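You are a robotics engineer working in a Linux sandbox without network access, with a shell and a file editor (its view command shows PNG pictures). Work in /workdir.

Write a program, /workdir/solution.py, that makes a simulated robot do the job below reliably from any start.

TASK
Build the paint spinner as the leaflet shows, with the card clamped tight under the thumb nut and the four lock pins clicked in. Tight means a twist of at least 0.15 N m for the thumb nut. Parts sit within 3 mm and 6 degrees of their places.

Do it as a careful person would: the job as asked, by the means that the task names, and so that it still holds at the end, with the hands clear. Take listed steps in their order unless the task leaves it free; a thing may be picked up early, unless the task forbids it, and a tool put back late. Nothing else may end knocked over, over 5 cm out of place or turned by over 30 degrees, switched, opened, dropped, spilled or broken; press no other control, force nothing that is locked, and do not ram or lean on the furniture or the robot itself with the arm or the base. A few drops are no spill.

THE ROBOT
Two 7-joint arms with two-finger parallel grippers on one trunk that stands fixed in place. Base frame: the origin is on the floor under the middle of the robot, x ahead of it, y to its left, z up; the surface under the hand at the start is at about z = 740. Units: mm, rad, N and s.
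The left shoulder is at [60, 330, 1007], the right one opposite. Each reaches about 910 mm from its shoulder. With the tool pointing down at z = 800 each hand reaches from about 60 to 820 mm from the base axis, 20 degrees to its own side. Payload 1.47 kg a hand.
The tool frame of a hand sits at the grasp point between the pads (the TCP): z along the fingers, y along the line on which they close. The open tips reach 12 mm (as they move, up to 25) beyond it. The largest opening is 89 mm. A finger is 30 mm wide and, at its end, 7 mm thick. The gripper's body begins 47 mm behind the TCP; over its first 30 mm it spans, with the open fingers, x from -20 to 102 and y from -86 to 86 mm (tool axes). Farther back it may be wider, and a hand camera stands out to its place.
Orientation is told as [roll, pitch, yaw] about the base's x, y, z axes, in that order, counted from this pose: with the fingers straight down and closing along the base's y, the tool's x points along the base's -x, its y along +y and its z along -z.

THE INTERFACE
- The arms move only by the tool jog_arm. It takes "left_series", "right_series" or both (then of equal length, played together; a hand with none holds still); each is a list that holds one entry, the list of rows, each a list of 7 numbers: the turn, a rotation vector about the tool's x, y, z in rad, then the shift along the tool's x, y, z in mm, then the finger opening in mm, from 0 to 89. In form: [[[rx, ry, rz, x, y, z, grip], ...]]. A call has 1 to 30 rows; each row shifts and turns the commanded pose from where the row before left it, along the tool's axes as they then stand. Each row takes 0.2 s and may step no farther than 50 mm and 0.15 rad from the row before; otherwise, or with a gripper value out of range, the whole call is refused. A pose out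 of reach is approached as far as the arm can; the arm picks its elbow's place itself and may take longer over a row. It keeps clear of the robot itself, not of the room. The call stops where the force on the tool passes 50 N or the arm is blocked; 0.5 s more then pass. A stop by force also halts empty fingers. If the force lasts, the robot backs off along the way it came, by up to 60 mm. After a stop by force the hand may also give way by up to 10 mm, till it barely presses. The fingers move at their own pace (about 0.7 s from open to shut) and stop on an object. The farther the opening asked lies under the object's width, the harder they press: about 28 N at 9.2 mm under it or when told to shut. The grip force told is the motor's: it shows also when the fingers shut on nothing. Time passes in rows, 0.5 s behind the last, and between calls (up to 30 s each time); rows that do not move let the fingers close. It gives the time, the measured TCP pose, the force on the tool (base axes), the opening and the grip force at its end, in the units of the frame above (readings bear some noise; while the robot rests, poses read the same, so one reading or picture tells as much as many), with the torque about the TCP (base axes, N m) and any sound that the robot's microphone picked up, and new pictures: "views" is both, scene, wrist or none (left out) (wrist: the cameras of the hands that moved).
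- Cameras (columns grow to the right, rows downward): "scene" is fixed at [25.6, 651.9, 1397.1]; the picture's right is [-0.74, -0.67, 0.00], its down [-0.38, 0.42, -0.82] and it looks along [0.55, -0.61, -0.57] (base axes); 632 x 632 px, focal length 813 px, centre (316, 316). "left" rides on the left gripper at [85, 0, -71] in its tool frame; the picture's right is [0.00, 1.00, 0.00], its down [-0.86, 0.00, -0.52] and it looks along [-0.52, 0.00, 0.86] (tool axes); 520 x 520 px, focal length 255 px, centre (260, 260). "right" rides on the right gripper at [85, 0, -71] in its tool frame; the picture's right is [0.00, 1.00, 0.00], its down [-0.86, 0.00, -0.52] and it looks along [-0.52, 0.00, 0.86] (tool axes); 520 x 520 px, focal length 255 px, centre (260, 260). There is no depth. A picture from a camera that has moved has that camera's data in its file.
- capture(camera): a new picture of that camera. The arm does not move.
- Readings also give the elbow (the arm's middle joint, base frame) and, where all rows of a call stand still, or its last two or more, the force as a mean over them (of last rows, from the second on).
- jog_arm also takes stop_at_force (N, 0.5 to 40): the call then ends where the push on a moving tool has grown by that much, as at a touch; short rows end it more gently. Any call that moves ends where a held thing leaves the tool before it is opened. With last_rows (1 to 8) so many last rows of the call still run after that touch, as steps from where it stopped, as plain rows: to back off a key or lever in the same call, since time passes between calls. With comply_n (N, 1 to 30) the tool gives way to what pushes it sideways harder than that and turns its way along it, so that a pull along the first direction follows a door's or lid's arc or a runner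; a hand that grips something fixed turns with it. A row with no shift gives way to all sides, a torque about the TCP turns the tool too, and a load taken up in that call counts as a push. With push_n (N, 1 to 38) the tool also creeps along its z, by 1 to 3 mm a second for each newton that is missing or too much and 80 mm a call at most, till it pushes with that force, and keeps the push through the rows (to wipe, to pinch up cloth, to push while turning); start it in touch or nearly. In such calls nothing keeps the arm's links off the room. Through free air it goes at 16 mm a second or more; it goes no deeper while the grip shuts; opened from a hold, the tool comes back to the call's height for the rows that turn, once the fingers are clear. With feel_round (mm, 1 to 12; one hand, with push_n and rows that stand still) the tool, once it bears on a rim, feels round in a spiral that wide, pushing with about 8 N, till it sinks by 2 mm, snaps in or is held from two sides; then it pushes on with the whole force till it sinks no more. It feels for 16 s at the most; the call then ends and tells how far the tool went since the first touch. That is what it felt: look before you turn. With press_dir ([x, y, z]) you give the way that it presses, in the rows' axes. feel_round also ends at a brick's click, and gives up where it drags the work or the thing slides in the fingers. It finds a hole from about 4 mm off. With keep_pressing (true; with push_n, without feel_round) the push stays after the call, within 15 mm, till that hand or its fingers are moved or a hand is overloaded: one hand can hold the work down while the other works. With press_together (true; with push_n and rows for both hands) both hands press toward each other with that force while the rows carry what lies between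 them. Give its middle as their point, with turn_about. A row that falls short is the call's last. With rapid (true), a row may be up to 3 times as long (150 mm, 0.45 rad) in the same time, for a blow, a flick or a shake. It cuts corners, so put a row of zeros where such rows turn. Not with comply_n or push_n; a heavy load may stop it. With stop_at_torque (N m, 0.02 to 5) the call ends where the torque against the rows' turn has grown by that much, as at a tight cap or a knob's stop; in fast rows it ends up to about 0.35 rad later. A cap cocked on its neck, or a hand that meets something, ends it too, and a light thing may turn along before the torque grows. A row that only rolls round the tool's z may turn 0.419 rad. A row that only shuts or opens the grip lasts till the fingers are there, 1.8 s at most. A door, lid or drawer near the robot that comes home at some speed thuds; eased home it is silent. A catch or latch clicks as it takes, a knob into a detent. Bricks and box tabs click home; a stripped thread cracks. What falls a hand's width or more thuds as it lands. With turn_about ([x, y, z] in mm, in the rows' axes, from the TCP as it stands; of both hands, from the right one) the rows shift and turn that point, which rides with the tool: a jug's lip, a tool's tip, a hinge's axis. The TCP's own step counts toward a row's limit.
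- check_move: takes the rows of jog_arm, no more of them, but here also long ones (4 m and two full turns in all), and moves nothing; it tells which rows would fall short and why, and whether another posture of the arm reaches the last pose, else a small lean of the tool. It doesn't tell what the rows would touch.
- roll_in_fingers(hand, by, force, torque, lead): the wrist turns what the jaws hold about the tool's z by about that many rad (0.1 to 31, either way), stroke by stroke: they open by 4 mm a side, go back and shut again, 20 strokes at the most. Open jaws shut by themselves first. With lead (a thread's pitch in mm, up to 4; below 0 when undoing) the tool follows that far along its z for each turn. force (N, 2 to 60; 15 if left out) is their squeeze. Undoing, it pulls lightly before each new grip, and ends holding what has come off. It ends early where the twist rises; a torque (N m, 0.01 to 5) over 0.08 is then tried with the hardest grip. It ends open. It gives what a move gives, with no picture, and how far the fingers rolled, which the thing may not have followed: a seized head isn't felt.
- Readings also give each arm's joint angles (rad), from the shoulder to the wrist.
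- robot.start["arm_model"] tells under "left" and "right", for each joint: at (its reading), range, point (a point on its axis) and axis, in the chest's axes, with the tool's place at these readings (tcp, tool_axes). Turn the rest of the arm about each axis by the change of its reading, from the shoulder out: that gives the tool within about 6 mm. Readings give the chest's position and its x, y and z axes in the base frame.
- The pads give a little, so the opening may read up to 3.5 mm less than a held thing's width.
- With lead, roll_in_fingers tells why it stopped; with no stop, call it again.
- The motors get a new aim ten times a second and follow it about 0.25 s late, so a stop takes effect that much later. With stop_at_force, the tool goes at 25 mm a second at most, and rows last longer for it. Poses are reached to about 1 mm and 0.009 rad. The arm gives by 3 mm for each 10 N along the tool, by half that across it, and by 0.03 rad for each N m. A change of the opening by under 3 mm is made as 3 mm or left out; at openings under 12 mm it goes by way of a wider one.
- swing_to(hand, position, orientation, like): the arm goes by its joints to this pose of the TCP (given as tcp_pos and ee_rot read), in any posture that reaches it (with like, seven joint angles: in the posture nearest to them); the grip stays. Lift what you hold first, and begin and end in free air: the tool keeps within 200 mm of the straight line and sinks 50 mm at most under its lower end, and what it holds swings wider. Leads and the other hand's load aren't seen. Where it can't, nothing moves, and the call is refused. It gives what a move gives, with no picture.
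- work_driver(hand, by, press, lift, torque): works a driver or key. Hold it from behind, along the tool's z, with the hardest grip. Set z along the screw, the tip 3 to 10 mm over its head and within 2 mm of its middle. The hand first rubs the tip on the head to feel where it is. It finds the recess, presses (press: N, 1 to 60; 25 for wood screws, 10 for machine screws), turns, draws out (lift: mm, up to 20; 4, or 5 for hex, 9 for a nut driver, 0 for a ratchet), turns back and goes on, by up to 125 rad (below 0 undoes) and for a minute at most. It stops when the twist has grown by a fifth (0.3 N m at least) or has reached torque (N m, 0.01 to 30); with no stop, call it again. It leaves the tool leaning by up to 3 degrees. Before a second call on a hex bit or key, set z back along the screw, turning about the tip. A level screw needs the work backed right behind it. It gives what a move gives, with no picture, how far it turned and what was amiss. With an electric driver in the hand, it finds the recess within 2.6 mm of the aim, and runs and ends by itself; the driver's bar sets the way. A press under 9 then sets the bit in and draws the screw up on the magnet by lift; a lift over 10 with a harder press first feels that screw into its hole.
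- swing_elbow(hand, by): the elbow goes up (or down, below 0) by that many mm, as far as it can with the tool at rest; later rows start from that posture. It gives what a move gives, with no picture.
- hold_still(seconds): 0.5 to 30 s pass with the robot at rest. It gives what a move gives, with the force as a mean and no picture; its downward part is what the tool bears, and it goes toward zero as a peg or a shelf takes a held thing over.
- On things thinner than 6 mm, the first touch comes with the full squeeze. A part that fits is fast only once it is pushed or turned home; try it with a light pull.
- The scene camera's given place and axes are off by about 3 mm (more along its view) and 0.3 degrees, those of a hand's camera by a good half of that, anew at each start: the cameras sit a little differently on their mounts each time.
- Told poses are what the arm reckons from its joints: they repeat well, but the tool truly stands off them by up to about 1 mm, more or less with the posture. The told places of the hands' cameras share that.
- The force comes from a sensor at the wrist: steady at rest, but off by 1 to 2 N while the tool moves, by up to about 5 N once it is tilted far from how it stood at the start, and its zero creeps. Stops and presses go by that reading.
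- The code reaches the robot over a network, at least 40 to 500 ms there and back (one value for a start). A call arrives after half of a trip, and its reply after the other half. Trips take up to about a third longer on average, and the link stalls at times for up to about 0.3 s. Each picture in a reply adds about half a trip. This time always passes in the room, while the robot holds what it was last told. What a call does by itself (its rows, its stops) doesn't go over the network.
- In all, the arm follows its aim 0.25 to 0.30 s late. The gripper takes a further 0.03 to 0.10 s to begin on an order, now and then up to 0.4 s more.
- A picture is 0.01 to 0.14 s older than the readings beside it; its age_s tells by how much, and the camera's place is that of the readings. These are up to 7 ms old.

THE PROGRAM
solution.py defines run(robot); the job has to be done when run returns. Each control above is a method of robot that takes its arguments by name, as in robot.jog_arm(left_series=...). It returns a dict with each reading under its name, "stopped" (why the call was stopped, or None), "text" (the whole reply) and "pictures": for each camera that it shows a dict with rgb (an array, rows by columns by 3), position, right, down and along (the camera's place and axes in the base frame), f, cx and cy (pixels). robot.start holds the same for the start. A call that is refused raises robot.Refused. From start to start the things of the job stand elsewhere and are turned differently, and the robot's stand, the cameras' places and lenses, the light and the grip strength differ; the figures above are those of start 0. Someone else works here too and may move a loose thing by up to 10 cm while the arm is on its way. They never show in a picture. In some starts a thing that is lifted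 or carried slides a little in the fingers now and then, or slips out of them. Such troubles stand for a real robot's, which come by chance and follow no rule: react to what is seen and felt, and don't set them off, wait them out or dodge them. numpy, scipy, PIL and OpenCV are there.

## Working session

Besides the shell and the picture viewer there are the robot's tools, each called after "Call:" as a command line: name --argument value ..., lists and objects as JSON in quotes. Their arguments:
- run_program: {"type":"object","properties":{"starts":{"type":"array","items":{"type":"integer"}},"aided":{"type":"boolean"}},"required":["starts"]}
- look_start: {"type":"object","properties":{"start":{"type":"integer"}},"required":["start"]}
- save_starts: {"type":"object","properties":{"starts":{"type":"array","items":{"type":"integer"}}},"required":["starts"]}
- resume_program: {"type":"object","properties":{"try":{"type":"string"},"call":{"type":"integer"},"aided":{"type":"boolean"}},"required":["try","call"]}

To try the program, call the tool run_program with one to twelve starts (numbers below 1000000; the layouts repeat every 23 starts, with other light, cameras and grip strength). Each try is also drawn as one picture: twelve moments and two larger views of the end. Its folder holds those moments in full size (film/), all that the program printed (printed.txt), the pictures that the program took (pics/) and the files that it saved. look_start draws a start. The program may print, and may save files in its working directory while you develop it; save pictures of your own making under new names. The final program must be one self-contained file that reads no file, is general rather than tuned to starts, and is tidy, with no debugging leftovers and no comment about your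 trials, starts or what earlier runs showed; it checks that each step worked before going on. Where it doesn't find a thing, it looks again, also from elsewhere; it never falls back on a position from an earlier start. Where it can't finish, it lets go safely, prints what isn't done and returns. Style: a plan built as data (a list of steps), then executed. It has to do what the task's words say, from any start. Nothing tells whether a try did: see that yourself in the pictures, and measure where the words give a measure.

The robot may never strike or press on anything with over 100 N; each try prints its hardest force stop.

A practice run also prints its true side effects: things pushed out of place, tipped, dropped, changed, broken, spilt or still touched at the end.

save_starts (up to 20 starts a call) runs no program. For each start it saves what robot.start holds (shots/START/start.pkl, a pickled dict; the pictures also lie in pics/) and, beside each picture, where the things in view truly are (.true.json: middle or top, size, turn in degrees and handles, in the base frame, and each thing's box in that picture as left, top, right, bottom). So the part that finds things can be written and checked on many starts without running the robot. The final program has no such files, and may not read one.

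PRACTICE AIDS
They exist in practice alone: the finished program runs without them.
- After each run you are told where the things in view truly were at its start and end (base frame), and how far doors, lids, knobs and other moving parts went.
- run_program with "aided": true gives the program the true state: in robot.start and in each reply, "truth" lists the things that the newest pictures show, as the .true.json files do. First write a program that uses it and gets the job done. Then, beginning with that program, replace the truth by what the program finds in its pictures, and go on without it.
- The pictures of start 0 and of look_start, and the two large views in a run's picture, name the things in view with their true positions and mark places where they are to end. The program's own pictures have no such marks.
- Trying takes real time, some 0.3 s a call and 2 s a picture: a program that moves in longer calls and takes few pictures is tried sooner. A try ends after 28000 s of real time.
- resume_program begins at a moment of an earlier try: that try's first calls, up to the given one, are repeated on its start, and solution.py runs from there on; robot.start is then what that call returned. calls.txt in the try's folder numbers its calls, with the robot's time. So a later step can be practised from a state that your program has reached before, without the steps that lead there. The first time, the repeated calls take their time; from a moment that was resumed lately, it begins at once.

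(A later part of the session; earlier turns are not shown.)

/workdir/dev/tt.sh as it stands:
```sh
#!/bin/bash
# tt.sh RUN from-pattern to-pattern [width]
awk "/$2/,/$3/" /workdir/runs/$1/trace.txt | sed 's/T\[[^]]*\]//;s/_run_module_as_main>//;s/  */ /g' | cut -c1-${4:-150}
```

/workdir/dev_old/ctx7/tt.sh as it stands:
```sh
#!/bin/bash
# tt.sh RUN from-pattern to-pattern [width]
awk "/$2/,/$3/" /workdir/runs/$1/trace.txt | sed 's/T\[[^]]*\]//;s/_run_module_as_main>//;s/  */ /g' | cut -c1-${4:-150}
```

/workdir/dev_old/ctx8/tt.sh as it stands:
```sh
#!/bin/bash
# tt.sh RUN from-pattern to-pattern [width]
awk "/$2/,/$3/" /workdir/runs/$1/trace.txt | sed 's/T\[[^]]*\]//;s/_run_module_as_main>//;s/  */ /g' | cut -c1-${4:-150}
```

Call:
run_program --starts '[0,2,4,6,8,10,12,14,16,18,20,22]' --aided true

```text
start 0: the program ran to its end; ended at 908 s after 624 calls; force stops 0; side effects: none; picture: runs/051_start0/film.png
truly, at the start (base frame, mm): spinner base middle [703.0, -13.0, 768.0], turned -8.0 degrees; drip tub middle [736.0, 238.0, 755.0], turned -9.0 degrees; thrust bearing middle [594.0, -88.0, 745.0], turned -36.0 degrees; spinner platter middle [525.0, 309.0, 757.0], turned 142.0 degrees; spin card middle [536.0, -204.0, 759.0], turned -71.0 degrees; splash collar middle [743.0, -207.0, 759.0], turned -75.0 degrees; thumb nut middle [425.0, -183.0, 747.0], turned -18.0 degrees; lock pin middle [597.0, -41.0, 747.0], turned 59.0 degrees; lock pin middle [804.0, 14.0, 747.0], turned -4.0 degrees; lock pin middle [611.0, -310.0, 747.0], turned 108.0 degrees; lock pin middle [499.0, 202.0, 747.0], turned -105.0 degrees; platter rest middle [505.0, 125.0, 749.0], turned -90.0 degrees; card rest middle [536.0, -204.0, 749.0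], turned -71.0 degrees; pin holder middle [505.0, -50.0, 748.0], turned -90.0 degrees
truly, at the end (base frame, mm): spinner base middle [601.0, 80.0, 768.0], turned 0.0 degrees; drip tub middle [602.0, 80.0, 777.0], turned -90.0 degrees; spinner platter middle [602.0, 81.0, 801.0], turned 115.0 degrees; spin card middle [601.0, 81.0, 802.0], turned -68.0 degrees; splash collar middle [602.0, 80.0, 806.0], turned 0.0 degrees; thumb nut middle [602.0, 81.0, 820.0], turned -12.0 degrees; lock pin middle [597.0, -41.0, 747.0], turned 59.0 degrees; lock pin middle [804.0, 14.0, 747.0], turned -4.0 degrees; lock pin middle [516.0, 225.0, 747.0], turned 2.0 degrees; lock pin middle [677.0, -162.0, 747.0], turned -179.0 degrees; platter rest middle [505.0, 125.0, 749.0], turned -90.0 degrees; card rest middle [536.0, -206.0, 749.0], turned -72.0 degrees; pin holder middle [505.0, -50.0, 748.0], turned -90.0 degrees
[46] stand the base there: INDUCED base row 7/8 at [599.  80. 848.]
[85] drip tub on the boss: INDUCED tub row 7/16 at [652. 183. 883.]
[125] bearing on the spindle: INDUCED bearing row 5/10 at [596. -32. 846.]
[166] platter on the bearing: INDUCED platter row 8/12 at [573. 166. 883.]
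[244] thumb nut on the stud: INDUCED nut row 6/14 at [ 478. -104.  851.]
[284] splash collar on the tub: INDUCED collar row 15/17 at [608. 110. 920.]
[326] fake far left: INDUCED pin row 9/27 at [ 612. -260.  840.]
[335] fake far left: the pin does not lie as it seemed
[397] pins lacking 0
[431] fake far right: INDUCED pin row 9/21 at [489.  43. 911.]
[488] pins lacking 0
[522] fake near left: INDUCED pin row 12/25 at [530.  16. 910.]
[562] pins lacking 0
[574] fake near right: INDUCED pin row 8/11 at [487. 305. 872.]
[621] pins lacking 0
[624] The paint spinner is built.
calls 624 time 907.8

start 2: the program ran to its end; ended at 896 s after 563 calls; force stops 0; side effects: none; picture: runs/051_start2/film.png
truly, at the start (base frame, mm): spinner base middle [683.0, -37.0, 768.0], turned 179.0 degrees; drip tub middle [650.0, 194.0, 755.0], turned 92.0 degrees; thrust bearing middle [451.0, -145.0, 745.0], turned 70.0 degrees; spinner platter middle [457.0, 127.0, 758.0], turned -112.0 degrees; spin card middle [494.0, -241.0, 759.0], turned -87.0 degrees; splash collar middle [577.0, -412.0, 759.0], turned -48.0 degrees; thumb nut middle [664.0, -144.0, 747.0], turned 18.0 degrees; lock pin middle [457.0, 295.0, 747.0], turned 97.0 degrees; lock pin middle [591.0, -152.0, 747.0], turned -16.0 degrees; lock pin middle [419.0, -99.0, 747.0], turned 8.0 degrees; lock pin middle [615.0, -213.0, 747.0], turned 2.0 degrees; platter rest middle [505.0, 125.0, 749.0], turned -90.0 degrees; pin holder middle [505.0, -50.0, 748.0], turned -90.0 degrees; card rest middle [494.0, -241.0, 749.0], turned -87.0 degrees
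truly, at the end (base frame, mm): spinner base middle [594.0, 0.0, 768.0], turned 180.0 degrees; drip tub middle [594.0, 0.0, 777.0], turned 90.0 degrees; spinner platter middle [572.0, 20.0, 799.0], turned -110.0 degrees; spin card middle [494.0, -241.0, 759.0], turned -87.0 degrees; splash collar middle [577.0, -412.0, 759.0], turned -48.0 degrees; lock pin middle [457.0, 295.0, 747.0], turned 97.0 degrees; lock pin middle [591.0, -152.0, 747.0], turned -16.0 degrees; lock pin middle [419.0, -99.0, 747.0], turned 8.0 degrees; platter rest middle [505.0, 125.0, 749.0], turned -90.0 degrees; card rest middle [494.0, -241.0, 749.0], turned -87.0 degrees; pin holder middle [505.0, -50.0, 748.0], turned -90.0 degrees
[46] stand the base there: INDUCED base row 5/7 at [622. -12. 848.]
[83] drip tub on the boss: INDUCED tub row 5/15 at [642. 226. 882.]
[121] bearing on the spindle: INDUCED bearing row 7/10 at [545. -48. 878.]
[167] platter on the bearing: INDUCED platter row 10/10 at [595.  -0. 910.]
[224] platter on the bearing: the platter is not to be seen
[280] platter on the bearing: the platter is not to be seen
[336] platter on the bearing: the platter is not to be seen
[392] platter on the bearing: the platter is not to be seen
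[448] platter on the bearing: the platter is not to be seen
[503] platter on the bearing: the platter is not to be seen
[560] platter on the bearing: the platter is not to be seen
[563] Not done: platter on the bearing; card on the stud; thumb nut on the stud; skip; splash collar on th
calls 563 time 896.2

start 4: the program ran to its end; ended at 1073 s after 687 calls; force stops 0; side effects: none; picture: runs/051_start4/film.png
truly, at the start (base frame, mm): spinner base middle [732.0, -47.0, 768.0], turned 76.0 degrees; drip tub middle [734.0, 129.0, 755.0], turned -94.0 degrees; thrust bearing middle [729.0, 290.0, 745.0], turned 140.0 degrees; spinner platter middle [687.0, 325.0, 757.0], turned -81.0 degrees; spin card middle [494.0, -178.0, 759.0], turned -69.0 degrees; splash collar middle [742.0, -245.0, 759.0], turned 169.0 degrees; thumb nut middle [525.0, -341.0, 747.0], turned -138.0 degrees; lock pin middle [616.0, -3.0, 747.0], turned -146.0 degrees; lock pin middle [618.0, 148.0, 747.0], turned -31.0 degrees; lock pin middle [602.0, -299.0, 747.0], turned -40.0 degrees; card rest middle [494.0, -178.0, 749.0], turned -69.0 degrees
truly, at the end (base frame, mm): spinner base middle [640.0, 0.0, 768.0], turned 90.0 degrees; drip tub middle [639.0, 0.0, 777.0], turned 0.0 degrees; spinner platter middle [640.0, -1.0, 801.0], turned -125.0 degrees; spin card middle [640.0, -1.0, 802.0], turned -54.0 degrees; splash collar middle [639.0, 1.0, 806.0], turned -179.0 degrees; thumb nut middle [640.0, -1.0, 820.0], turned -98.0 degrees; lock pin middle [612.0, -210.0, 747.0], turned -90.0 degrees; lock pin middle [578.0, -311.0, 751.0], turned -45.0 degrees; lock pin middle [618.0, 148.0, 747.0], turned -31.0 degrees; lock pin middle [777.0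, 281.0, 747.0], turned 74.0 degrees; card rest middle [493.0, -177.0, 749.0], turned -70.0 degrees; platter rest middle [555.0, 175.0, 749.0], turned -90.0 degrees; pin holder middle [554.0, 0.0, 748.0], turned -90.0 degrees
[43] stand the base there: INDUCED tub row 6/17 at [646. 194. 858.]
[73] stand the base there: the pin is not where it was
[81] stand the base there: the fingers met something at the pin
[114] stand the base there: INDUCED base row 6/7 at [638.  -0. 847.]
[130] stand the base there: the right hand was stopped: stopped in row 6 (right hand): the held thing left
[198] bearing on the spindle: INDUCED platter row 9/9 at [598. 472. 839.]
[215] bearing on the spindle: INDUCED bearing row 6/13 at [698. 194. 846.]
[324] thumb nut on the stud: INDUCED nut row 10/15 at [ 598. -123.  882.]
[360] splash collar on the tub: INDUCED collar row 5/11 at [ 684. -167.  880.]
[404] fake far left: INDUCED pin row 5/13 at [ 610. -302.  839.]
[445] pins lacking 0
[475] fake far right: INDUCED pin row 13/23 at [508. -97. 909.]
[496] fake far right: the left hand was stopped: stopped in row 18 (left hand): the held thing left the to
[533] pins lacking 0
[563] fake near left: INDUCED pin row 14/24 at [546. -73. 907.]
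[624] pins lacking 0
[640] fake near right: INDUCED pin row 13/18 at [521. 286. 872.]
[684] pins lacking 0
[687] The paint spinner is built.
calls 687 time 1072.6

start 6: the program ran to its end; ended at 661 s after 481 calls; force stops 0; side effects: none; picture: runs/051_start6/film.png
truly, at the start (base frame, mm): spinner base middle [657.0, -23.0, 768.0], turned -92.0 degrees; drip tub middle [743.0, 274.0, 755.0], turned 164.0 degrees; thrust bearing middle [506.0, 347.0, 745.0], turned -148.0 degrees; spinner platter middle [542.0, 221.0, 757.0], turned 22.0 degrees; spin card middle [509.0, -241.0, 759.0], turned -78.0 degrees; splash collar middle [681.0, -304.0, 759.0], turned -61.0 degrees; thumb nut middle [462.0, -353.0, 747.0], turned -145.0 degrees; lock pin middle [548.0, -25.0, 747.0], turned 16.0 degrees; lock pin middle [610.0, 87.0, 747.0], turned 17.0 degrees; lock pin middle [439.0, -54.0, 747.0], turned 138.0 degrees; lock pin middle [414.0, -267.0, 747.0], turned 103.0 degrees; platter rest middle [505.0, 125.0, 749.0], turned -90.0 degrees; card rest middle [509.0, -241.0, 749.0], turned -78.0 degrees; pin holder middle [505.0, -50.0, 748.0], turned -90.0 degrees
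truly, at the end (base frame, mm): drip tub middle [590.0, -30.0, 785.0], turned -88.0 degrees; spinner platter middle [596.0, -30.0, 801.0], turned -12.0 degrees; spin card middle [597.0, -30.0, 802.0], turned -125.0 degrees; splash collar middle [725.0, 247.0, 759.0], turned -45.0 degrees; thumb nut middle [596.0, -30.0, 820.0], turned -129.0 degrees; lock pin middle [564.0, -394.0, 747.0], turned -90.0 degrees; lock pin middle [610.0, 87.0, 747.0], turned 17.0 degrees; lock pin middle [439.0, -54.0, 747.0], turned 138.0 degrees; lock pin middle [414.0, -267.0, 747.0], turned 103.0 degrees; platter rest middle [505.0, 125.0, 749.0], turned -90.0 degrees; card rest middle [508.0, -241.0, 749.0], turned -76.0 degrees; pin holder middle [505.0, -50.0, 748.0], turned -90.0 degrees
[65] stand the base there: INDUCED base row 5/6 at [594. -30. 844.]
[94] drip tub on the boss: the tub is not where it was
[105] drip tub on the boss: INDUCED tub row 15/18 at [613. -30. 884.]
[147] bearing on the spindle: INDUCED bearing row 7/16 at [536. 221. 844.]
[185] platter on the bearing: INDUCED platter row 8/12 at [576.  64. 883.]
[283] thumb nut on the stud: INDUCED nut row 14/15 at [596. -30. 915.]
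[324] splash collar on the tub: INDUCED collar row 16/18 at [606.   2. 921.]
[340] splash collar on the tub: the spinner is not to be seen
[361] splash collar on the tub: the spinner is not to be seen
[381] splash collar on the tub: the spinner is not to be seen
[400] splash collar on the tub: the spinner is not to be seen
[425] splash collar on the tub: the spinner is not to be seen
[447] splash collar on the tub: the spinner is not to be seen
[469] splash collar on the tub: the spinner is not to be seen
[481] Not done: splash collar on the tub; fake far left; fake far right; fake near left; fake near right; 
calls 481 time 661.3

start 8: the program ran to its end; ended at 1124 s after 702 calls; force stops 0; side effects: none; picture: runs/051_start8/film.png
truly, at the start (base frame, mm): spinner base middle [660.0, 29.0, 768.0], turned -91.0 degrees; drip tub middle [704.0, 231.0, 755.0], turned 51.0 degrees; thrust bearing middle [628.0, 385.0, 745.0], turned 92.0 degrees; spinner platter middle [516.0, 354.0, 757.0], turned -172.0 degrees; spin card middle [523.0, -137.0, 759.0], turned -101.0 degrees; splash collar middle [793.0, -130.0, 759.0], turned -102.0 degrees; thumb nut middle [586.0, -309.0, 747.0], turned 122.0 degrees; lock pin middle [515.0, 163.0, 747.0], turned -26.0 degrees; lock pin middle [517.0, 28.0, 747.0], turned 88.0 degrees; lock pin middle [459.0, 45.0, 747.0], turned 78.0 degrees; lock pin middle [784.0, 69.0, 747.0], turned -32.0 degrees; platter rest middle [555.0, 225.0, 749.0], turned -90.0 degrees; card rest middle [523.0, -137.0, 749.0], turned -101.0 degrees; pin holder middle [555.0, 50.0, 748.0], turned -90.0 degrees
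truly, at the end (base frame, mm): spinner base middle [640.0, 0.0, 768.0], turned -90.0 degrees; drip tub middle [641.0, 0.0, 777.0], turned 1.0 degrees; spin card middle [640.0, 1.0, 802.0], turned -100.0 degrees; splash collar middle [642.0, 1.0, 806.0], turned -89.0 degrees; thumb nut middle [640.0, 0.0, 820.0], turned 143.0 degrees; lock pin middle [591.0, -264.0, 747.0], turned -88.0 degrees; lock pin middle [510.0, -100.0, 747.0], turned -101.0 degrees; lock pin middle [563.0, 365.0, 747.0], turned -86.0 degrees; lock pin middle [725.0, 411.0, 747.0], turned 90.0 degrees; card rest middle [523.0, -141.0, 749.0], turned -98.0 degrees; platter rest middle [551.0, 232.0, 749.0], turned -87.0 degrees; pin holder middle [555.0, 48.0, 748.0], turned -90.0 degrees
[55] stand the base there: the base is not where it was
[90] drip tub on the boss: INDUCED tub row 11/15 at [646.  36. 882.]
[127] bearing on the spindle: INDUCED bearing row 13/16 at [639.  64. 880.]
[165] platter on the bearing: INDUCED platter row 10/15 at [594. 128. 882.]
[243] thumb nut on the stud: INDUCED nut row 9/14 at [ 619. -123.  878.]
[280] splash collar on the tub: INDUCED collar row 7/15 at [ 747. -135.  924.]
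[317] fake far left: INDUCED pin row 10/21 at [528. -72. 858.]
[379] pins lacking 1
[412] fake far right: INDUCED pin row 5/13 at [651. 128. 909.]
[470] pins lacking 1
[500] fake near left: INDUCED pin row 18/24 at [504.  56. 912.]
[507] fake near left: the pin does not lie as it seemed
[601] pins lacking 1
[612] fake near right: INDUCED pin row 6/12 at [488. 323. 848.]
[618] fake near right: the pin does not lie as it seemed
[698] pins lacking 1
[701] The paint spinner is built.
calls 701 time 1123.8

start 10: the program ran to its end; ended at 362 s after 215 calls; force stops 0; side effects: none; picture: runs/051_start10/film.png
truly, at the start (base frame, mm): spinner base middle [610.0, -17.0, 768.0], turned -100.0 degrees; drip tub middle [656.0, 330.0, 755.0], turned -30.0 degrees; thrust bearing middle [603.0, 127.0, 745.0], turned 86.0 degrees; spinner platter middle [481.0, 371.0, 757.0], turned -114.0 degrees; spin card middle [574.0, -212.0, 759.0], turned -97.0 degrees; splash collar middle [751.0, -235.0, 759.0], turned -136.0 degrees; thumb nut middle [430.0, -66.0, 747.0], turned -47.0 degrees; lock pin middle [674.0, 108.0, 747.0], turned 7.0 degrees; lock pin middle [710.0, 72.0, 747.0], turned 26.0 degrees; lock pin middle [719.0, -95.0, 747.0], turned -141.0 degrees; lock pin middle [448.0, 26.0, 747.0], turned 124.0 degrees; platter rest middle [505.0, 175.0, 749.0], turned -90.0 degrees; pin holder middle [505.0, 0.0, 748.0], turned -90.0 degrees; card rest middle [574.0, -212.0, 749.0], turned -97.0 degrees
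truly, at the end (base frame, mm): spinner base middle [596.0, 0.0, 768.0], turned -90.0 degrees; drip tub middle [596.0, 0.0, 777.0], turned 0.0 degrees; thrust bearing middle [617.0, 28.0, 778.0], turned -168.0 degrees; spinner platter middle [544.0, 422.0, 757.0], turned -105.0 degrees; spin card middle [574.0, -212.0, 759.0], turned -97.0 degrees; splash collar middle [751.0, -235.0, 759.0], turned -136.0 degrees; thumb nut middle [430.0, -66.0, 747.0], turned -47.0 degrees; lock pin middle [689.0, -153.0, 747.0], turned 140.0 degrees; lock pin middle [708.0, 467.0, 747.0], turned -90.0 degrees; lock pin middle [724.0, -100.0, 747.0], turned -42.0 degrees; lock pin middle [448.0, 26.0, 747.0], turned 124.0 degrees; platter rest middle [505.0, 175.0, 749.0], turned -90.0 degrees; card rest middle [574.0, -212.0, 749.0], turned -97.0 degrees; pin holder middle [505.0, 0.0, 748.0], turned -90.0 degrees
[65] stand the base there: INDUCED base row 5/6 at [596.  -1. 843.]
[102] drip tub on the boss: INDUCED tub row 13/19 at [630.  97. 884.]
[140] bearing on the spindle: INDUCED bearing row 7/8 at [595.   2. 894.]
[168] bearing on the spindle: INDUCED platter row 8/9 at [645. 344. 838.]
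[196] bearing on the spindle: the left hand was stopped: stopped in row 8 (left hand): the held thing left
[212] bearing on the spindle: no hand can get at it
[212] bearing on the spindle: no hand can get at it
[212] bearing on the spindle: no hand can get at it
[212] bearing on the spindle: no hand can get at it
[212] bearing on the spindle: no hand can get at it
[215] Not done: bearing on the spindle; platter on the bearing; card on the stud; thumb nut on the stud; s
calls 215 time 361.7

start 12: the program ran to its end; ended at 541 s after 304 calls; force stops 0; side effects: none; picture: runs/051_start12/film.png
truly, at the start (base frame, mm): spinner base middle [559.0, -119.0, 768.0], turned 175.0 degrees; drip tub middle [663.0, 151.0, 755.0], turned -19.0 degrees; thrust bearing middle [544.0, 123.0, 745.0], turned 160.0 degrees; spinner platter middle [395.0, 229.0, 757.0], turned 42.0 degrees; spin card middle [401.0, -283.0, 759.0], turned -79.0 degrees; splash collar middle [617.0, -288.0, 759.0], turned -94.0 degrees; thumb nut middle [509.0, -391.0, 747.0], turned -72.0 degrees; lock pin middle [399.0, -113.0, 747.0], turned -33.0 degrees; lock pin middle [513.0, 214.0, 747.0], turned 170.0 degrees; lock pin middle [518.0, 77.0, 747.0], turned 74.0 degrees; lock pin middle [690.0, -85.0, 747.0], turned -131.0 degrees; card rest middle [401.0, -283.0, 749.0], turned -79.0 degrees; platter rest middle [455.0, 75.0, 749.0], turned -90.0 degrees; pin holder middle [455.0, -100.0, 748.0], turned -90.0 degrees
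truly, at the end (base frame, mm): spinner base middle [587.0, -20.0, 768.0], turned -180.0 degrees; drip tub middle [587.0, -21.0, 777.0], turned -90.0 degrees; spinner platter middle [587.0, -20.0, 801.0], turned 25.0 degrees; spin card middle [586.0, -21.0, 802.0], turned -65.0 degrees; splash collar middle [617.0, -288.0, 759.0], turned -94.0 degrees; thumb nut middle [504.0, -106.0, 747.0], turned -61.0 degrees; lock pin middle [399.0, -113.0, 747.0], turned -33.0 degrees; lock pin middle [513.0, 214.0, 747.0], turned 170.0 degrees; lock pin middle [518.0, 77.0, 747.0], turned 74.0 degrees; lock pin middle [690.0, -85.0, 747.0], turned -131.0 degrees; pin holder middle [455.0, -100.0, 748.0], turned -90.0 degrees; platter rest middle [455.0, 75.0, 749.0], turned -90.0 degrees; card rest middle [401.0, -283.0, 749.0], turned -80.0 degrees
[42] stand the base there: INDUCED base row 5/7 at [577. -52. 847.]
[79] drip tub on the boss: INDUCED tub row 11/14 at [608. -18. 882.]
[120] bearing on the spindle: INDUCED bearing row 5/12 at [555.  88. 858.]
[160] platter on the bearing: INDUCED platter row 7/14 at [472. 130. 868.]
[248] thumb nut on the stud: INDUCED nut row 12/16 at [ 569. -113.  890.]
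[265] thumb nut on the stud: the nut is not where it was
[271] thumb nut on the stud: the nut is not where it was
[277] thumb nut on the stud: the nut is not where it was
[283] thumb nut on the stud: the nut is not where it was
[289] thumb nut on the stud: the nut is not where it was
[295] thumb nut on the stud: the nut is not where it was
[301] thumb nut on the stud: the nut is not where it was
[304] Not done: thumb nut on the stud; skip; splash collar on the tub; fake far left; fake far right; fake
calls 304 time 540.6

start 14: the program ran to its end; ended at 1131 s after 726 calls; force stops 0; side effects: none; picture: runs/051_start14/film.png
truly, at the start (base frame, mm): spinner base middle [710.0, 106.0, 768.0], turned -177.0 degrees; drip tub middle [837.0, 282.0, 755.0], turned 116.0 degrees; thrust bearing middle [497.0, 260.0, 745.0], turned 105.0 degrees; spinner platter middle [512.0, 195.0, 758.0], turned -37.0 degrees; spin card middle [514.0, -203.0, 759.0], turned -80.0 degrees; splash collar middle [737.0, -74.0, 759.0], turned -40.0 degrees; thumb nut middle [701.0, -299.0, 747.0], turned -68.0 degrees; lock pin middle [546.0, -110.0, 747.0], turned 157.0 degrees; lock pin middle [469.0, -90.0, 747.0], turned -110.0 degrees; lock pin middle [484.0, 22.0, 747.0], turned 101.0 degrees; lock pin middle [617.0, -254.0, 747.0], turned -155.0 degrees; card rest middle [514.0, -203.0, 749.0], turned -80.0 degrees; pin holder middle [555.0, 0.0, 748.0], turned -90.0 degrees; platter rest middle [555.0, 175.0, 749.0], turned -90.0 degrees
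truly, at the end (base frame, mm): spinner base middle [645.0, 0.0, 768.0], turned 180.0 degrees; drip tub middle [645.0, 0.0, 777.0], turned 90.0 degrees; spinner platter middle [645.0, 0.0, 801.0], turned -48.0 degrees; spin card middle [645.0, 0.0, 802.0], turned -66.0 degrees; splash collar middle [645.0, 0.0, 806.0], turned 1.0 degrees; thumb nut middle [645.0, 0.0, 820.0], turned -42.0 degrees; lock pin middle [717.0, -257.0, 747.0], turned -43.0 degrees; lock pin middle [737.0, 199.0, 747.0], turned 40.0 degrees; lock pin middle [610.0, -312.0, 747.0], turned -88.0 degrees; lock pin middle [594.0, -96.0, 747.0], turned 34.0 degrees; card rest middle [513.0, -205.0, 749.0], turned -81.0 degrees; platter rest middle [555.0, 178.0, 749.0], turned -90.0 degrees; pin holder middle [555.0, 0.0, 748.0], turned -90.0 degrees
[50] stand the base there: INDUCED collar row 6/16 at [ 670. -219.  842.]
[86] stand the base there: INDUCED base row 5/8 at [675.  53. 847.]
[98] stand the base there: the base slipped out of the fingers
[136] drip tub on the boss: INDUCED tub row 6/22 at [777. 297. 885.]
[150] drip tub on the boss: the left hand was stopped: stopped in row 9 (left hand): the held thing left t
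[193] bearing on the spindle: INDUCED bearing row 10/13 at [514. 232. 854.]
[233] platter on the bearing: INDUCED platter row 8/12 at [594.  74. 883.]
[248] platter on the bearing: the left hand was stopped: stopped in row 5 (left hand): the held thing left
[329] thumb nut on the stud: INDUCED nut row 6/14 at [ 684. -210.  849.]
[398] fake far left: INDUCED pin row 12/15 at [ 623. -233.  880.]
[436] pins lacking 0
[439] fake far right: the pin does not lie as it seemed
[475] fake far right: the left hand was stopped: stopped in row 1 (left hand): the held thing left the too
[488] fake far right: the left hand was stopped: stopped in row 11 (left hand): the held thing left the to
[520] fake far right: INDUCED pin row 12/19 at [ 635. -198.  910.]
[568] pins lacking 0
[602] fake near left: INDUCED pin row 8/26 at [ 591. -117.  911.]
[670] pins lacking 0
[682] fake near right: INDUCED pin row 9/13 at [608. 295. 868.]
[723] pins lacking 0
[726] The paint spinner is built.
calls 726 time 1131.1

start 16: the program ran to its end; ended at 1112 s after 681 calls; force stops 0; side effects: none; picture: runs/051_start16/film.png
truly, at the start (base frame, mm): spinner base middle [691.0, 154.0, 768.0], turned -97.0 degrees; drip tub middle [771.0, 402.0, 755.0], turned -68.0 degrees; thrust bearing middle [601.0, 512.0, 745.0], turned 148.0 degrees; spinner platter middle [510.0, 282.0, 765.0], turned -96.0 degrees; spin card middle [490.0, -67.0, 759.0], turned -79.0 degrees; splash collar middle [686.0, -32.0, 759.0], turned 125.0 degrees; thumb nut middle [517.0, -217.0, 747.0], turned 60.0 degrees; lock pin middle [576.0, 173.0, 747.0], turned -84.0 degrees; lock pin middle [436.0, 119.0, 747.0], turned 45.0 degrees; lock pin middle [515.0, 446.0, 747.0], turned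 131.0 degrees; lock pin middle [604.0, -247.0, 747.0], turned -57.0 degrees; platter rest middle [508.0, 256.0, 749.0], turned -126.0 degrees; card rest middle [490.0, -67.0, 749.0], turned -79.0 degrees; pin holder middle [505.0, 100.0, 748.0], turned -90.0 degrees
truly, at the end (base frame, mm): spinner base middle [625.0, 0.0, 768.0], turned -91.0 degrees; drip tub middle [625.0, 0.0, 777.0], turned -91.0 degrees; spinner platter middle [625.0, 0.0, 801.0], turned -125.0 degrees; spin card middle [625.0, -1.0, 802.0], turned -64.0 degrees; splash collar middle [625.0, 0.0, 806.0], turned 180.0 degrees; thumb nut middle [625.0, 0.0, 820.0], turned 61.0 degrees; lock pin middle [658.0, 181.0, 747.0], turned -173.0 degrees; lock pin middle [543.0, -216.0, 747.0], turned 91.0 degrees; lock pin middle [557.0, 148.0, 747.0], turned 163.0 degrees; pin holder middle [505.0, 100.0, 748.0], turned -90.0 degrees; card rest middle [489.0, -70.0, 749.0], turned -79.0 degrees; platter rest middle [508.0, 256.0, 749.0], turned -126.0 degrees
[44] stand the base there: INDUCED collar row 6/15 at [ 653. -169.  840.]
[81] stand the base there: INDUCED base row 6/9 at [651.  62. 845.]
[115] drip tub on the boss: INDUCED tub row 11/15 at [695. 103. 869.]
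[127] drip tub on the boss: the left hand was stopped: stopped in row 5 (left hand): the held thing left t
[167] bearing on the spindle: INDUCED bearing row 10/19 at [612. 274. 854.]
[204] platter on the bearing: INDUCED platter row 8/13 at [575. 126. 878.]
[284] thumb nut on the stud: INDUCED nut row 6/12 at [ 557. -135.  858.]
[346] fake far left: INDUCED pin row 9/12 at [ 601. -271.  875.]
[360] fake far left: the right hand was stopped: stopped in row 14 (right hand): the held thing left the t
[409] pins lacking 0
[438] fake far right: INDUCED pin row 7/23 at [561. 100. 912.]
[481] pins lacking 0
[514] fake near left: INDUCED pin row 5/24 at [ 589. -177.  910.]
[521] fake near left: the pin does not lie as it seemed
[583] pins lacking 0
[594] fake near right: INDUCED pin row 8/24 at [615. 307. 839.]
[600] fake near right: the pin does not lie as it seemed
[638] fake near right: the left hand was stopped: stopped in row 1 (left hand): the held thing left the to
[678] pins lacking 0
[681] The paint spinner is built.
calls 681 time 1111.9

start 18: the program ran to its end; ended at 571 s after 342 calls; force stops 0; side effects: none; picture: runs/051_start18/film.png
truly, at the start (base frame, mm): spinner base middle [760.0, 75.0, 768.0], turned 121.0 degrees; drip tub middle [707.0, 362.0, 755.0], turned 120.0 degrees; thrust bearing middle [500.0, 432.0, 745.0], turned -173.0 degrees; spinner platter middle [531.0, 334.0, 757.0], turned -156.0 degrees; spin card middle [555.0, -125.0, 759.0], turned -90.0 degrees; splash collar middle [758.0, -175.0, 759.0], turned 180.0 degrees; thumb nut middle [463.0, -177.0, 747.0], turned -38.0 degrees; lock pin middle [595.0, -218.0, 747.0], turned -163.0 degrees; lock pin middle [471.0, -74.0, 747.0], turned -34.0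 degrees; lock pin middle [699.0, -43.0, 747.0], turned -154.0 degrees; lock pin middle [615.0, 36.0, 747.0], turned 166.0 degrees; card rest middle [555.0, -125.0, 749.0], turned -90.0 degrees; platter rest middle [555.0, 225.0, 749.0], turned -90.0 degrees; pin holder middle [555.0, 50.0, 748.0], turned -90.0 degrees
truly, at the end (base frame, mm): spinner base middle [640.0, 1.0, 768.0], turned 89.0 degrees; drip tub middle [640.0, 1.0, 777.0], turned 89.0 degrees; spinner platter middle [641.0, 1.0, 801.0], turned 172.0 degrees; spin card middle [640.0, 0.0, 802.0], turned -90.0 degrees; splash collar middle [758.0, -175.0, 759.0], turned 180.0 degrees; thumb nut middle [624.0, -12.0, 817.0], turned -23.0 degrees; lock pin middle [595.0, -218.0, 747.0], turned -163.0 degrees; lock pin middle [471.0, -74.0, 747.0], turned -34.0 degrees; lock pin middle [707.0, 198.0, 747.0], turned -180.0 degrees; card rest middle [554.0, -128.0, 749.0], turned -92.0 degrees; platter rest middle [555.0, 225.0, 749.0], turned -90.0 degrees; pin holder middle [555.0, 50.0, 748.0], turned -90.0 degrees
[85] stand the base there: INDUCED base row 6/9 at [686.  32. 849.]
[123] drip tub on the boss: INDUCED tub row 5/18 at [670. 349. 859.]
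[160] bearing on the spindle: INDUCED bearing row 7/17 at [543. 300. 860.]
[197] platter on the bearing: INDUCED platter row 10/15 at [601. 121. 884.]
[281] thumb nut on the stud: INDUCED nut row 12/12 at [640.   1. 916.]
[287] thumb nut on the stud: the nut does not lie as it seemed
[291] thumb nut on the stud: the nut on edge does not lie as it seemed
[298] thumb nut on the stud: the nut is not where it was
[315] thumb nut on the stud: the nut does not lie as it seemed
[330] thumb nut on the stud: the fingers missed the nut on edge
[333] thumb nut on the stud: the nut on edge does not lie as it seemed
[339] thumb nut on the stud: the nut is not where it was
[342] Not done: thumb nut on the stud; skip; splash collar on the tub; fake far left; fake far right; fake
calls 342 time 570.9

start 20: the program ran to its end; ended at 954 s after 631 calls; force stops 0; side effects: none; picture: runs/051_start20/film.png
truly, at the start (base frame, mm): spinner base middle [704.0, 15.0, 768.0], turned 105.0 degrees; drip tub middle [690.0, 347.0, 755.0], turned -84.0 degrees; thrust bearing middle [489.0, 37.0, 745.0], turned -167.0 degrees; spinner platter middle [506.0, 154.0, 757.0], turned 68.0 degrees; spin card middle [601.0, -161.0, 759.0], turned -98.0 degrees; splash collar middle [771.0, -277.0, 759.0], turned 35.0 degrees; thumb nut middle [737.0, -131.0, 747.0], turned 1.0 degrees; lock pin middle [474.0, 261.0, 747.0], turned 172.0 degrees; lock pin middle [548.0, -317.0, 747.0], turned 6.0 degrees; lock pin middle [802.0, -103.0, 747.0], turned -141.0 degrees; lock pin middle [482.0, -246.0, 747.0], turned 29.0 degrees; platter rest middle [557.0, 176.0, 749.0], turned -90.0 degrees; pin holder middle [555.0, 0.0, 748.0], turned -90.0 degrees; card rest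 middle [601.0, -161.0, 749.0], turned -98.0 degrees
truly, at the end (base frame, mm): spinner base middle [645.0, 1.0, 768.0], turned 89.0 degrees; drip tub middle [645.0, 1.0, 777.0], turned -91.0 degrees; spinner platter middle [645.0, 1.0, 801.0], turned 53.0 degrees; spin card middle [646.0, 1.0, 802.0], turned -99.0 degrees; splash collar middle [646.0, 0.0, 806.0], turned 0.0 degrees; thumb nut middle [645.0, 1.0, 820.0], turned 99.0 degrees; lock pin middle [674.0, -311.0, 751.0], turned 115.0 degrees; lock pin middle [548.0, -317.0, 747.0], turned 6.0 degrees; lock pin middle [802.0, -103.0, 747.0], turned -141.0 degrees; lock pin middle [556.0, -69.0, 763.0], turned 5.0 degrees; platter rest middle [557.0, 176.0, 749.0], turned -90.0 degrees; card rest middle [601.0, -164.0, 749.0], turned -96.0 degrees; pin holder middle [555.0, 0.0, 748.0], turned -90.0 degrees
[45] stand the base there: INDUCED base row 7/7 at [643.   0. 846.]
[86] drip tub on the boss: INDUCED tub row 10/19 at [667. 207. 883.]
[133] bearing on the spindle: INDUCED bearing row 5/9 at [552.  22. 865.]
[172] platter on the bearing: INDUCED platter row 6/11 at [566.  89. 883.]
[257] thumb nut on the stud: INDUCED nut row 10/10 at [644.   1. 914.]
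[305] splash collar on the tub: INDUCED collar row 15/18 at [657.   2. 921.]
[345] fake far left: INDUCED pin row 10/38 at [ 501. -243.  838.]
[351] fake far left: the pin does not lie as it seemed
[364] fake far left: the right hand was stopped: stopped in row 9 (right hand): the held thing left the to
[403] pins lacking 0
[436] fake far right: INDUCED pin row 17/24 at [ 566. -178.  910.]
[483] pins lacking 0
[496] fake near left: the right hand was stopped: stopped in row 7 (right hand): the held thing left the t
[528] fake near left: INDUCED pin row 13/24 at [542. -19. 910.]
[574] pins lacking 0
[587] fake near right: INDUCED pin row 10/18 at [546. 293. 858.]
[628] pins lacking 0
[631] The paint spinner is built.
calls 631 time 954.0

start 22: the program ran to its end; ended at 1167 s after 719 calls; force stops 0; side effects: none; picture: runs/051_start22/film.png
truly, at the start (base frame, mm): spinner base middle [662.0, -3.0, 768.0], turned 97.0 degrees; drip tub middle [687.0, 225.0, 755.0], turned -2.0 degrees; thrust bearing middle [763.0, 351.0, 745.0], turned 63.0 degrees; spinner platter middle [500.0, 426.0, 757.0], turned -167.0 degrees; spin card middle [465.0, -90.0, 759.0], turned -89.0 degrees; splash collar middle [750.0, -204.0, 759.0], turned 61.0 degrees; thumb nut middle [569.0, -212.0, 747.0], turned -67.0 degrees; lock pin middle [789.0, 4.0, 747.0], turned -47.0 degrees; lock pin middle [430.0, 108.0, 747.0], turned -173.0 degrees; lock pin middle [429.0, -7.0, 747.0], turned -39.0 degrees; lock pin middle [496.0, -223.0, 747.0], turned 172.0 degrees; platter rest middle [505.0, 225.0, 749.0], turned -90.0 degrees; card rest middle [465.0, -90.0, 749.0], turned -89.0 degrees; pin holder middle [505.0, 50.0, 748.0], turned -90.0 degrees
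truly, at the end (base frame, mm): spinner base middle [594.0, 0.0, 768.0], turned 89.0 degrees; drip tub middle [594.0, 0.0, 777.0], turned 0.0 degrees; spinner platter middle [594.0, 0.0, 801.0], turned 151.0 degrees; spin card middle [594.0, 1.0, 802.0], turned -74.0 degrees; splash collar middle [595.0, -1.0, 806.0], turned 90.0 degrees; thumb nut middle [594.0, 0.0, 820.0], turned -115.0 degrees; lock pin middle [789.0, 4.0, 747.0], turned -47.0 degrees; lock pin middle [680.0, 85.0, 747.0], turned 10.0 degrees; lock pin middle [543.0, -232.0, 747.0], turned -91.0 degrees; lock pin middle [468.0, 27.0, 747.0], turned 16.0 degrees; card rest middle [464.0, -92.0, 749.0], turned -91.0 degrees; platter rest middle [505.0, 225.0, 749.0], turned -90.0 degrees; pin holder middle [505.0, 50.0, 748.0], turned -90.0 degrees
[48] stand the base there: INDUCED base row 5/6 at [592.   0. 848.]
[80] drip tub on the boss: the tub is not where it was
[95] drip tub on the boss: INDUCED tub row 10/18 at [660. 157. 882.]
[133] bearing on the spindle: INDUCED bearing row 8/16 at [694. 205. 852.]
[170] platter on the bearing: INDUCED platter row 12/17 at [565. 131. 887.]
[218] card on the stud: the card is not in the fingers
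[281] thumb nut on the stud: INDUCED nut row 8/11 at [586. -59. 889.]
[319] splash collar on the tub: INDUCED collar row 5/10 at [ 683. -116.  861.]
[357] fake far left: INDUCED pin row 15/19 at [ 487. -229.  848.]
[396] pins lacking 0
[428] fake far right: INDUCED pin row 10/13 at [650.  -6. 906.]
[460] fake far right: the right hand was stopped: stopped in row 11 (right hand): the held thing left the 
[467] fake far right: the pin does not lie as it seemed
[499] fake far right: swing_to was refused: it found no way there; nothing moved
[584] pins lacking 0
[618] fake near left: INDUCED pin row 19/24 at [451.  75. 910.]
[661] pins lacking 0
[675] fake near right: INDUCED pin row 6/24 at [622. 270. 833.]
[713] pins lacking 0
[716] The paint spinner is built.
calls 716 time 1167.3
```

```bash
cd /workdir; dev/tt.sh 051_start22 "STEP 6" "end 6" 150 | head -42; dev/tt.sh 051_start12 "INDUCED nut" "call 27[0-9]" 170 | grep -v "travel>" | head -24
```

```text
== STEP 6 put the card on the stud (call 195)
 196 305s l travel>_follow2>follow p[499.2 419.5 961.3] w21.6 F[ 0. -0.2 -0.4] q[-0.1 -0.1 -0.1 2.1 -0. 1.1 -0.2] 
 197 309s r travel>_follow2>follow p[410.3 -89.8 858.6] w0.0 F[-0.4 0.3 0.6] q[ 1. 0. -0.4 2.4 0. 0.8 0.6] 
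 look #40 call 199 right q[ 1.05 0.01 -0.45 2.37 0.01 0.76 0.59]
 fit measure card p[465.16 -89.89 758. ] moved [ 0.12 -0.08 0. ] turned 0.0 tilt 0.0 q0.64 err [ 0.2 0.1 -0.4] tilt0
 fit measure card p[465.16 -89.89 758. ] moved [ 0.12 -0.08 0. ] turned 0.0 tilt 0.0 q0.64 err [ 0.2 0.1 -0.4] tilt0
 200 314s r swing_over>_follow2>follow p[410.1 -89.7 950.7] w20.0 F[-0.6 -0.1 0.4] q[ 1.1 -0.2 -0.5 2.2 -0.1 1. 0.7] 
 201 316s r travel>swing_over>swing p[ 445.6 -162.7 950.2] w20.0 F[ 0.5 -0.1 0.9] q[ 0. -0.3 -0. 2.6 1.3 1. -0.6] 
 202 319s r travel>_follow2>follow p[ 445.2 -163.4 782.2] w20.0 F[ 0.5 -0.4 0.8] q[ 0.1 0.3 -0. 2.5 1.6 0.9 -1.2] 
 203 320s r place_card>take_card p[ 445.2 -163.3 770.9] w20.0 F[0.3 0. 1. ] q[ 0.1 0.3 -0. 2.5 1.7 0.9 -1.2] 
 look #41 call 205 right q[ 0.05 0.31 -0.01 2.53 1.66 0.92 -1.2 ]
 fit take_card card p[465.21 -87.83 758.23] moved [0.05 2.06 0.23] turned 0.0 tilt 0.0 q0.91 err [ 0.2 2.2 -0.2] tilt0
 206 323s r place_card>take_card p[ 445.9 -160.8 769.9] w20.0 F[ 0.6 -0.2 1. ] q[ 0.1 0.3 -0. 2.5 1.7 0.9 -1.2] stopped in row 3 (right hand): F; 
 207 324s r place_card>take_card>set_grip p[ 446.2 -160.9 771. ] w0.0 F[ 0.7 -0.2 0.7] q[ 0.1 0.3 -0. 2.5 1.7 0.9 -1.2] 
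 208 327s r place_card>take_card p[ 445.9 -161.2 798.9] w0.0 F[ 0.9 -0.1 0.4] q[-0.1 0.4 -0. 2.5 1.7 1.2 -1.3] 
 209 328s r place_card>take_card>shift p[ 445.5 -160.4 848.8] w0.0 F[ 0.9 -0.1 0.6] q[-0.1 0.2 -0. 2.6 1.6 1.2 -1.2] 
 210 330s r place_card>take_card p[ 452.2 -140.8 860.6] w0.0 F[ 0.7 -0.1 0.6] q[-0.1 0.3 -0. 2.6 1.7 1.3 -1.2] 
 211 332s r travel>_follow2>follow p[ 594.7 -168.2 857.2] w0.0 F[2.2 0.3 0.9] q[-0.1 0.7 -0. 1.8 1.4 1.5 -0.9] 
 212 336s l travel>_follow2>follow p[595.2 90.5 882.8] w0.0 F[ 0.2 -0.2 -1.1] q[ 0.1 0.4 0.2 1.8 0.5 0.8 -1.6] 
 look #42 call 214 left q[ 0.1 0.4 0.22 1.85 0.46 0.82 -1.58]
 fit follow_spinner tub p[594.55 0.77 762. ] moved [-0.31 0.72 0. ] turned 0.2 tilt 0.0 q0.76 err [0.5 0.8 0. ] tilt0 dyaw -0.4
 fit place_card platter p[595.13 0.24 784. ] moved [ 0.61 -0.62 0. ] turned 0.0 tilt 0.0 q0.87 err [0.1 0.2 0. ] tilt0
 215 340s r place_card p[595.4 -58.3 857.3] w0.0 F[ 1.8 -0.2 0.6] q[ 0. 0.7 0.1 1.8 1.5 1.3 -0.9] 
 216 341s r place_card>settle p[594.6 -59. 838.5] w0.0 F[ 1.6 -0.6 0.3] q[ 0. 0.8 0.1 1.8 1.5 1.4 -1. ] 
 look #43 call 218 left q[ 0.1 0.4 0.22 1.85 0.46 0.82 -1.58]
 fit place_card card p[597.14 -7.41 827.54] moved [ 2.4 -7.66 0.34] turned 0.2 tilt 10.0 q0.03 err [132.1 82.7 69.1] tilt0
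!! put the card on the stud: the card is not in the fingers
 219 345s r swing_over>_follow2>follow p[579.8 -58.7 949.9] w0.0 F[2.4 0.1 0.3] q[ 0. 0.5 0.1 1.9 1.5 1.4 -0.8] 
 220 348s r travel>swing_over>swing p[ 500.1 -420. 959.9] w0.0 F[-0.6 0. 0.5] q[-0.1 -0.1 -0.1 2.1 -0. 1.1 -0.2] 
 221 349s r travel>_follow2>follow p[ 500.5 -419.5 959.9] w0.0 F[-0.7 0. 0.4] q[-0.1 -0.1 -0.1 2.1 -0. 1.1 -0.2] 
 222 354s l travel>_follow2>follow p[ 470.4 260.1 1020.7] w0.0 F[-0.7 -0.2 -0.6] q[ 0. -0.4 0.1 2.3 0. 1. 0.2] 
 look #44 call 224 left q[ 0.04 -0.37 0.13 2.31 0.01 0.99 0.16]
 225 358s l travel>_follow2>follow p[ 660.3 219.2 1019.6] w0.0 F[-0.4 -0.1 -0.5] q[ 0. 0.1 0.2 1.9 -0.2 0.6 0.3] 
 look #45 call 227 left q[ 0.04 0.13 0.18 1.91 -0.21 0.63 0.34]
 228 363s l travel>_follow2>follow p[499.8 420.2 961. ] w0.0 F[-0.3 -0.6 -0.5] q[-0.2 -0.1 -0. 2.1 0. 1.1 -0.2] 
 229 367s r travel>_follow2>follow p[409.1 -89.8 857.5] w0.0 F[-0.3 0.1 0.3] q[ 0.2 0. 0.4 2.4 -0. 0.8 0.6] 
 look #46 call 231 right q[ 0.22 0.01 0.38 2.37 -0. 0.76 0.61]
 fit measure card p[465.41 -90.07 758. ] moved [ 1. -0.33 0. ] turned 0.0 tilt 0.0 q0.63 err [ 0.4 -0.1 -0.4] tilt0
 fit measure card p[465.41 -90.07 758. ] moved [-0.21 0.32 0. ] turned 0.0 tilt 0.0 q0.63 err [ 0.4 -0.1 -0.4] tilt0
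 232 371s r swing_over>_follow2>follow p[409.5 -89.6 950.3] w20.0 F[-0.5 0.2 0.2] q[ 0.2 -0.1 0.4 2.2 0.1 1. 0.6] 
 233 373s r travel>swing_over>swing p[ 445.9 -163.2 950.1] w20.0 F[ 0.4 -0.3 0.8] q[ 0.1 -0.3 -0. 2.6 1.3 1. -0.6] 
 234 376s r travel>_follow2>follow p[ 446. -163. 782.] w20.0 F[ 0.5 -0.5 1.1] q[ 0.1 0.3 -0. 2.5 1.6 0.9 -1.2] 
!! put the thumb nut on the stud: INDUCED nut row 12/16 at [ 569. -113. 890.]
 look #44 call 251 right q[ 0.13 0.04 0.33 2.15 -0.27 0.65 0.65]
 look #45 call 255 left q[ 0.43 -0.37 -0.21 2.31 -0.15 1. 0.3 ]
 look #46 call 258 left q[ 0.41 0.13 -0.21 1.92 -0.13 0.61 0.29]
 look #47 call 262 right q[ 0.22 0.38 0.26 2.09 -0.14 0.69 -0.21]
 fit measure nut p[ 504.11 -105.65 740. ] moved [0. 0. 0.] turned 0.0 tilt 0.0 q0.00 err [0.1 0.3 0.2] tilt0
 fit measure nut p[ 487.29 -116.67 740. ] moved [ 3.29 -8.69 0. ] turned 0.0 tilt 0.0 q0.28 err [-16.7 -10.7 0.2] tilt0
 fit lies_otherwise nut on edge p[ 472.99 -111.79 740. ] moved [-2.85 -3.04 0. ] turned 12.9 tilt 0.0 q0.28
 look #48 call 265 right q[ 0.3 -0.14 0.23 2.34 -0.24 0.64 0.71]
!! put the thumb nut on the stud: the nut is not where it was
 look #49 call 268 right q[ 0.24 0.39 0.25 2.08 -0.14 0.7 -0.21]
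 fit measure nut p[ 503.27 -106.04 740. ] moved [0. 0. 0.] turned 0.0 tilt 0.0 q0.00 err [-0.7 -0. 0.2] tilt0
 fit measure nut p[ 487.29 -117.85 740. ] moved [ 4.02 -8.85 0. ] turned 0.0 tilt 0.0 q0.26 err [-16.7 -11.9 0.2] tilt0
 fit lies_otherwise nut on edge p[ 473.77 -111.88 740. ] moved [-9.88 -4.16 0. ] turned 31.6 tilt 0.0 q0.20
 look #50 call 271 right q[ 0.32 -0.14 0.21 2.34 -0.24 0.64 0.71]
```

```bash
cd /workdir; grep -n "look #" runs/051_start2/trace.txt | awk '{print $3,$5}' | sed -n 24,34p | tr '\n' ' '; echo; grep -B1 -A22 "INDUCED collar" runs/051_start6/trace.txt | grep -v "travel>" | cut -c1-170;  grep -A12 "INDUCED nut" runs/051_start18/trace.txt | grep -v "travel>" | cut -c1-170; grep -A3 "INDUCED platter" runs/051_start2/trace.txt | cut -c1-100; grep -B6 -m1 "no hand" runs/051_start10/trace.txt | cut -c1-150
```

```text
#23 127 #24 132 #25 136 #26 140 #27 144 #28 152 #29 156 #30 159 #31 163 #32 170 #33 173 
!! put the splash collar on the tub: INDUCED collar row 16/18 at [606.   2. 921.]
  look #57 call 327 right q[ 1.04  0.48 -0.41  1.58 -0.06  0.84  0.74]
     fit <genexpr> collar p[611.8   -3.95 790.22] moved [-11.98  14.56  50.22] turned 36.4 tilt 36.4 q0.87 err [-0.8  0.5 -0.2] tilt37 dyaw -11.2
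     fit <genexpr> collar p[616.54  -8.12 770.39] moved [1.02 2.99 7.22] turned 5.2 tilt 24.0 q0.12 err [ -3.5 -20.9 -17.9] tilt37 dyaw 32.6
     fit <genexpr> collar p[611.99  -2.07 788.56] moved [-5.51  7.98 25.4 ] turned 11.0 tilt 20.5 q0.26 err [-0.3 -5.9  0.7] tilt37 dyaw -9.7
     fit <genexpr> collar p[611.79  -3.93 790.31] moved [ 2.29  5.76 27.15] turned 16.5 tilt 36.4 q0.87 err [-0.8  0.6 -0.1] tilt37 dyaw -11.2
     fit <genexpr> collar p[610.94 -11.95 775.37] moved [ 0.85  2.36 12.2 ] turned 3.1 tilt 22.8 q0.25 err [-12.8 -11.2 -12.8] tilt37 dyaw 6.3
     fit <genexpr> collar p[620.82   7.52 787.38] moved [ 5.13 13.13 24.21] turned 7.6 tilt 27.2 q0.31 err [-6.8  0.4 -1.4] tilt37 dyaw -5.8
     fit <genexpr> collar p[617.26   9.27 799.  ] moved [4.48 2.05 2.83] turned 3.3 tilt 21.2 q0.26 err [-2.3 -2.7 11. ] tilt37 dyaw -9.1
     fit <genexpr> collar p[611.75  -3.95 789.12] moved [ 1.69 -4.91 -7.04] turned 28.2 tilt 31.7 q0.40 err [ 0.3 -2.1 -0.4] tilt37 dyaw -13.0
     fit <genexpr> collar p[611.78  -3.89 790.43] moved [ 0.2  -1.01 -5.74] turned 16.5 tilt 36.5 q0.87 err [-0.7  0.6 -0. ] tilt37 dyaw -11.2
     fit <genexpr> collar p[611.79  -3.91 790.4 ] moved [-0.39 -2.43 -5.77] turned 34.6 tilt 36.5 q0.87 err [-0.7  0.6 -0. ] tilt37 dyaw -11.2
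     fit <genexpr> collar p[623.31  10.66 800.79] moved [5.92 6.34 4.62] turned 13.5 tilt 28.4 q0.31 err [-2.9 -0.  11.8] tilt37 dyaw -14.7
  look #58 call 331 left q[-0.    0.68  0.4   1.48  0.38  1.23 -1.4 ]
     fit measure collar p[613.14  -3.81 791.32] moved [1.35 0.14 1.1 ] turned 0.2 tilt 36.5 q0.94 err [0.6 0.7 0.9] tilt37 dyaw -11.2
     fit measure collar p[613.14  -3.81 791.32] moved [-0.43 -0.37  1.1 ] turned 0.2 tilt 36.5 q0.94 err [0.6 0.7 0.9] tilt37 dyaw -11.2
     fit <genexpr> collar p[613.15  -3.81 791.32] moved [1.35 0.14 1.1 ] turned 0.2 tilt 36.5 q0.94 err [0.6 0.7 0.9] tilt37 dyaw -11.2
     fit <genexpr> collar p[618.51  -0.68 771.36] moved [-2.04  1.44  8.2 ] turned 2.2 tilt 18.8 q0.22 err [ -0.1 -11.9 -16.3] tilt37 dyaw 24.4
     fit <genexpr> collar p[620.91  -4.14 764.22] moved [-3.89  3.39  1.05] turned 30.0 tilt 7.8 q0.18 err [ -0.3  -7.7 -22.6] tilt37 dyaw -13.4
     fit <genexpr> collar p[613.15  -3.81 791.3 ] moved [-12.52   5.17  28.13] turned 16.5 tilt 36.5 q0.94 err [0.6 0.7 0.8] tilt37 dyaw -11.2
!! put the thumb nut on the stud: INDUCED nut row 12/12 at [640.   1. 916.]
  look #52 call 284 right q[ 0.48  0.42  0.13  1.63 -0.34  0.82  0.78]
  look #53 call 287 right q[ 0.33  0.72  0.27  1.33 -0.2   1.11  0.09]
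     fit measure nut p[618.   -16.88 802.  ] moved [-5.52 -3.15  0.  ] turned 0.0 tilt 0.0 q0.36 err [-7.  -3.9 -7.8] tilt32
     fit measure nut p[617.99 -16.88 802.  ] moved [-1.77 -0.96  0.  ] turned 0.0 tilt 0.0 q0.36 err [-7.  -3.9 -7.8] tilt32
     fit lies_otherwise nut on edge p[624.42 -13.15 802.  ] moved [-1.48 -2.08  0.  ] turned 19.3 tilt 0.0 q0.59
!! put the thumb nut on the stud: the nut does not lie as it seemed
  look #54 call 291 left q[ 0.81  0.68  0.04  1.45 -0.84  1.16  1.96]
     fit measure nut on edge p[625.67 -11.   802.  ] moved [1.24 2.15 0.  ] turned 2.1 tilt 0.0 q0.35
!! put the platter on the bearing: INDUCED platter row 10/10 at [595.  -0. 910.]
   168 280s l travel>_follow2>follow p[574.1   0.  949.7] w0.0 F[ 0.5  0.6 -0.2] T[-0.07  0.07 -0.03
  look #32 call 170 left q[ 0.55  0.3   0.09  1.81 -0.33  0.78  0.83]
   171 285s l travel>_follow2>follow p[ 470.   259.9 1020.1] w0.0 F[ 0.5  0.7 -0.2] T[-0.09  0.06 -0
  look #43 call 205 left q[-0.03  0.13  0.24  1.92 -0.22  0.63  0.35]
   206 340s l travel>_follow2>follow p[498.9 420.  960. ] w0.0 F[ 0.6 -1.  -0.2] T[0.13 0.08 0.  ] q[-0.2 -0.1  0.   2.1  0.   1.1 -0.2] 
   207 342s r travel>_follow2>follow p[ 468.9 -259.9 1019.8] w45.5 F[ 0.1  0.  -0.5] T[-0.01  0.01 -0.01] q[ 0.4 -0.4 -0.2  2.3 -0.1  1.   0.3] 
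  look #44 call 209 right q[ 0.39 -0.38 -0.18  2.31 -0.13  0.99  0.28]
   210 347s r travel>_follow2>follow p[ 659.7 -219.8 1020.2] w45.5 F[-0.1  0.1 -0.1] T[-0.01 -0.02 -0.01] q[ 0.4  0.1 -0.2  1.9 -0.1  0.6  0.3] 
  look #45 call 212 right q[ 0.38  0.13 -0.18  1.92 -0.12  0.62  0.28]
!! put the bearing on the spindle: no hand can get at it
```

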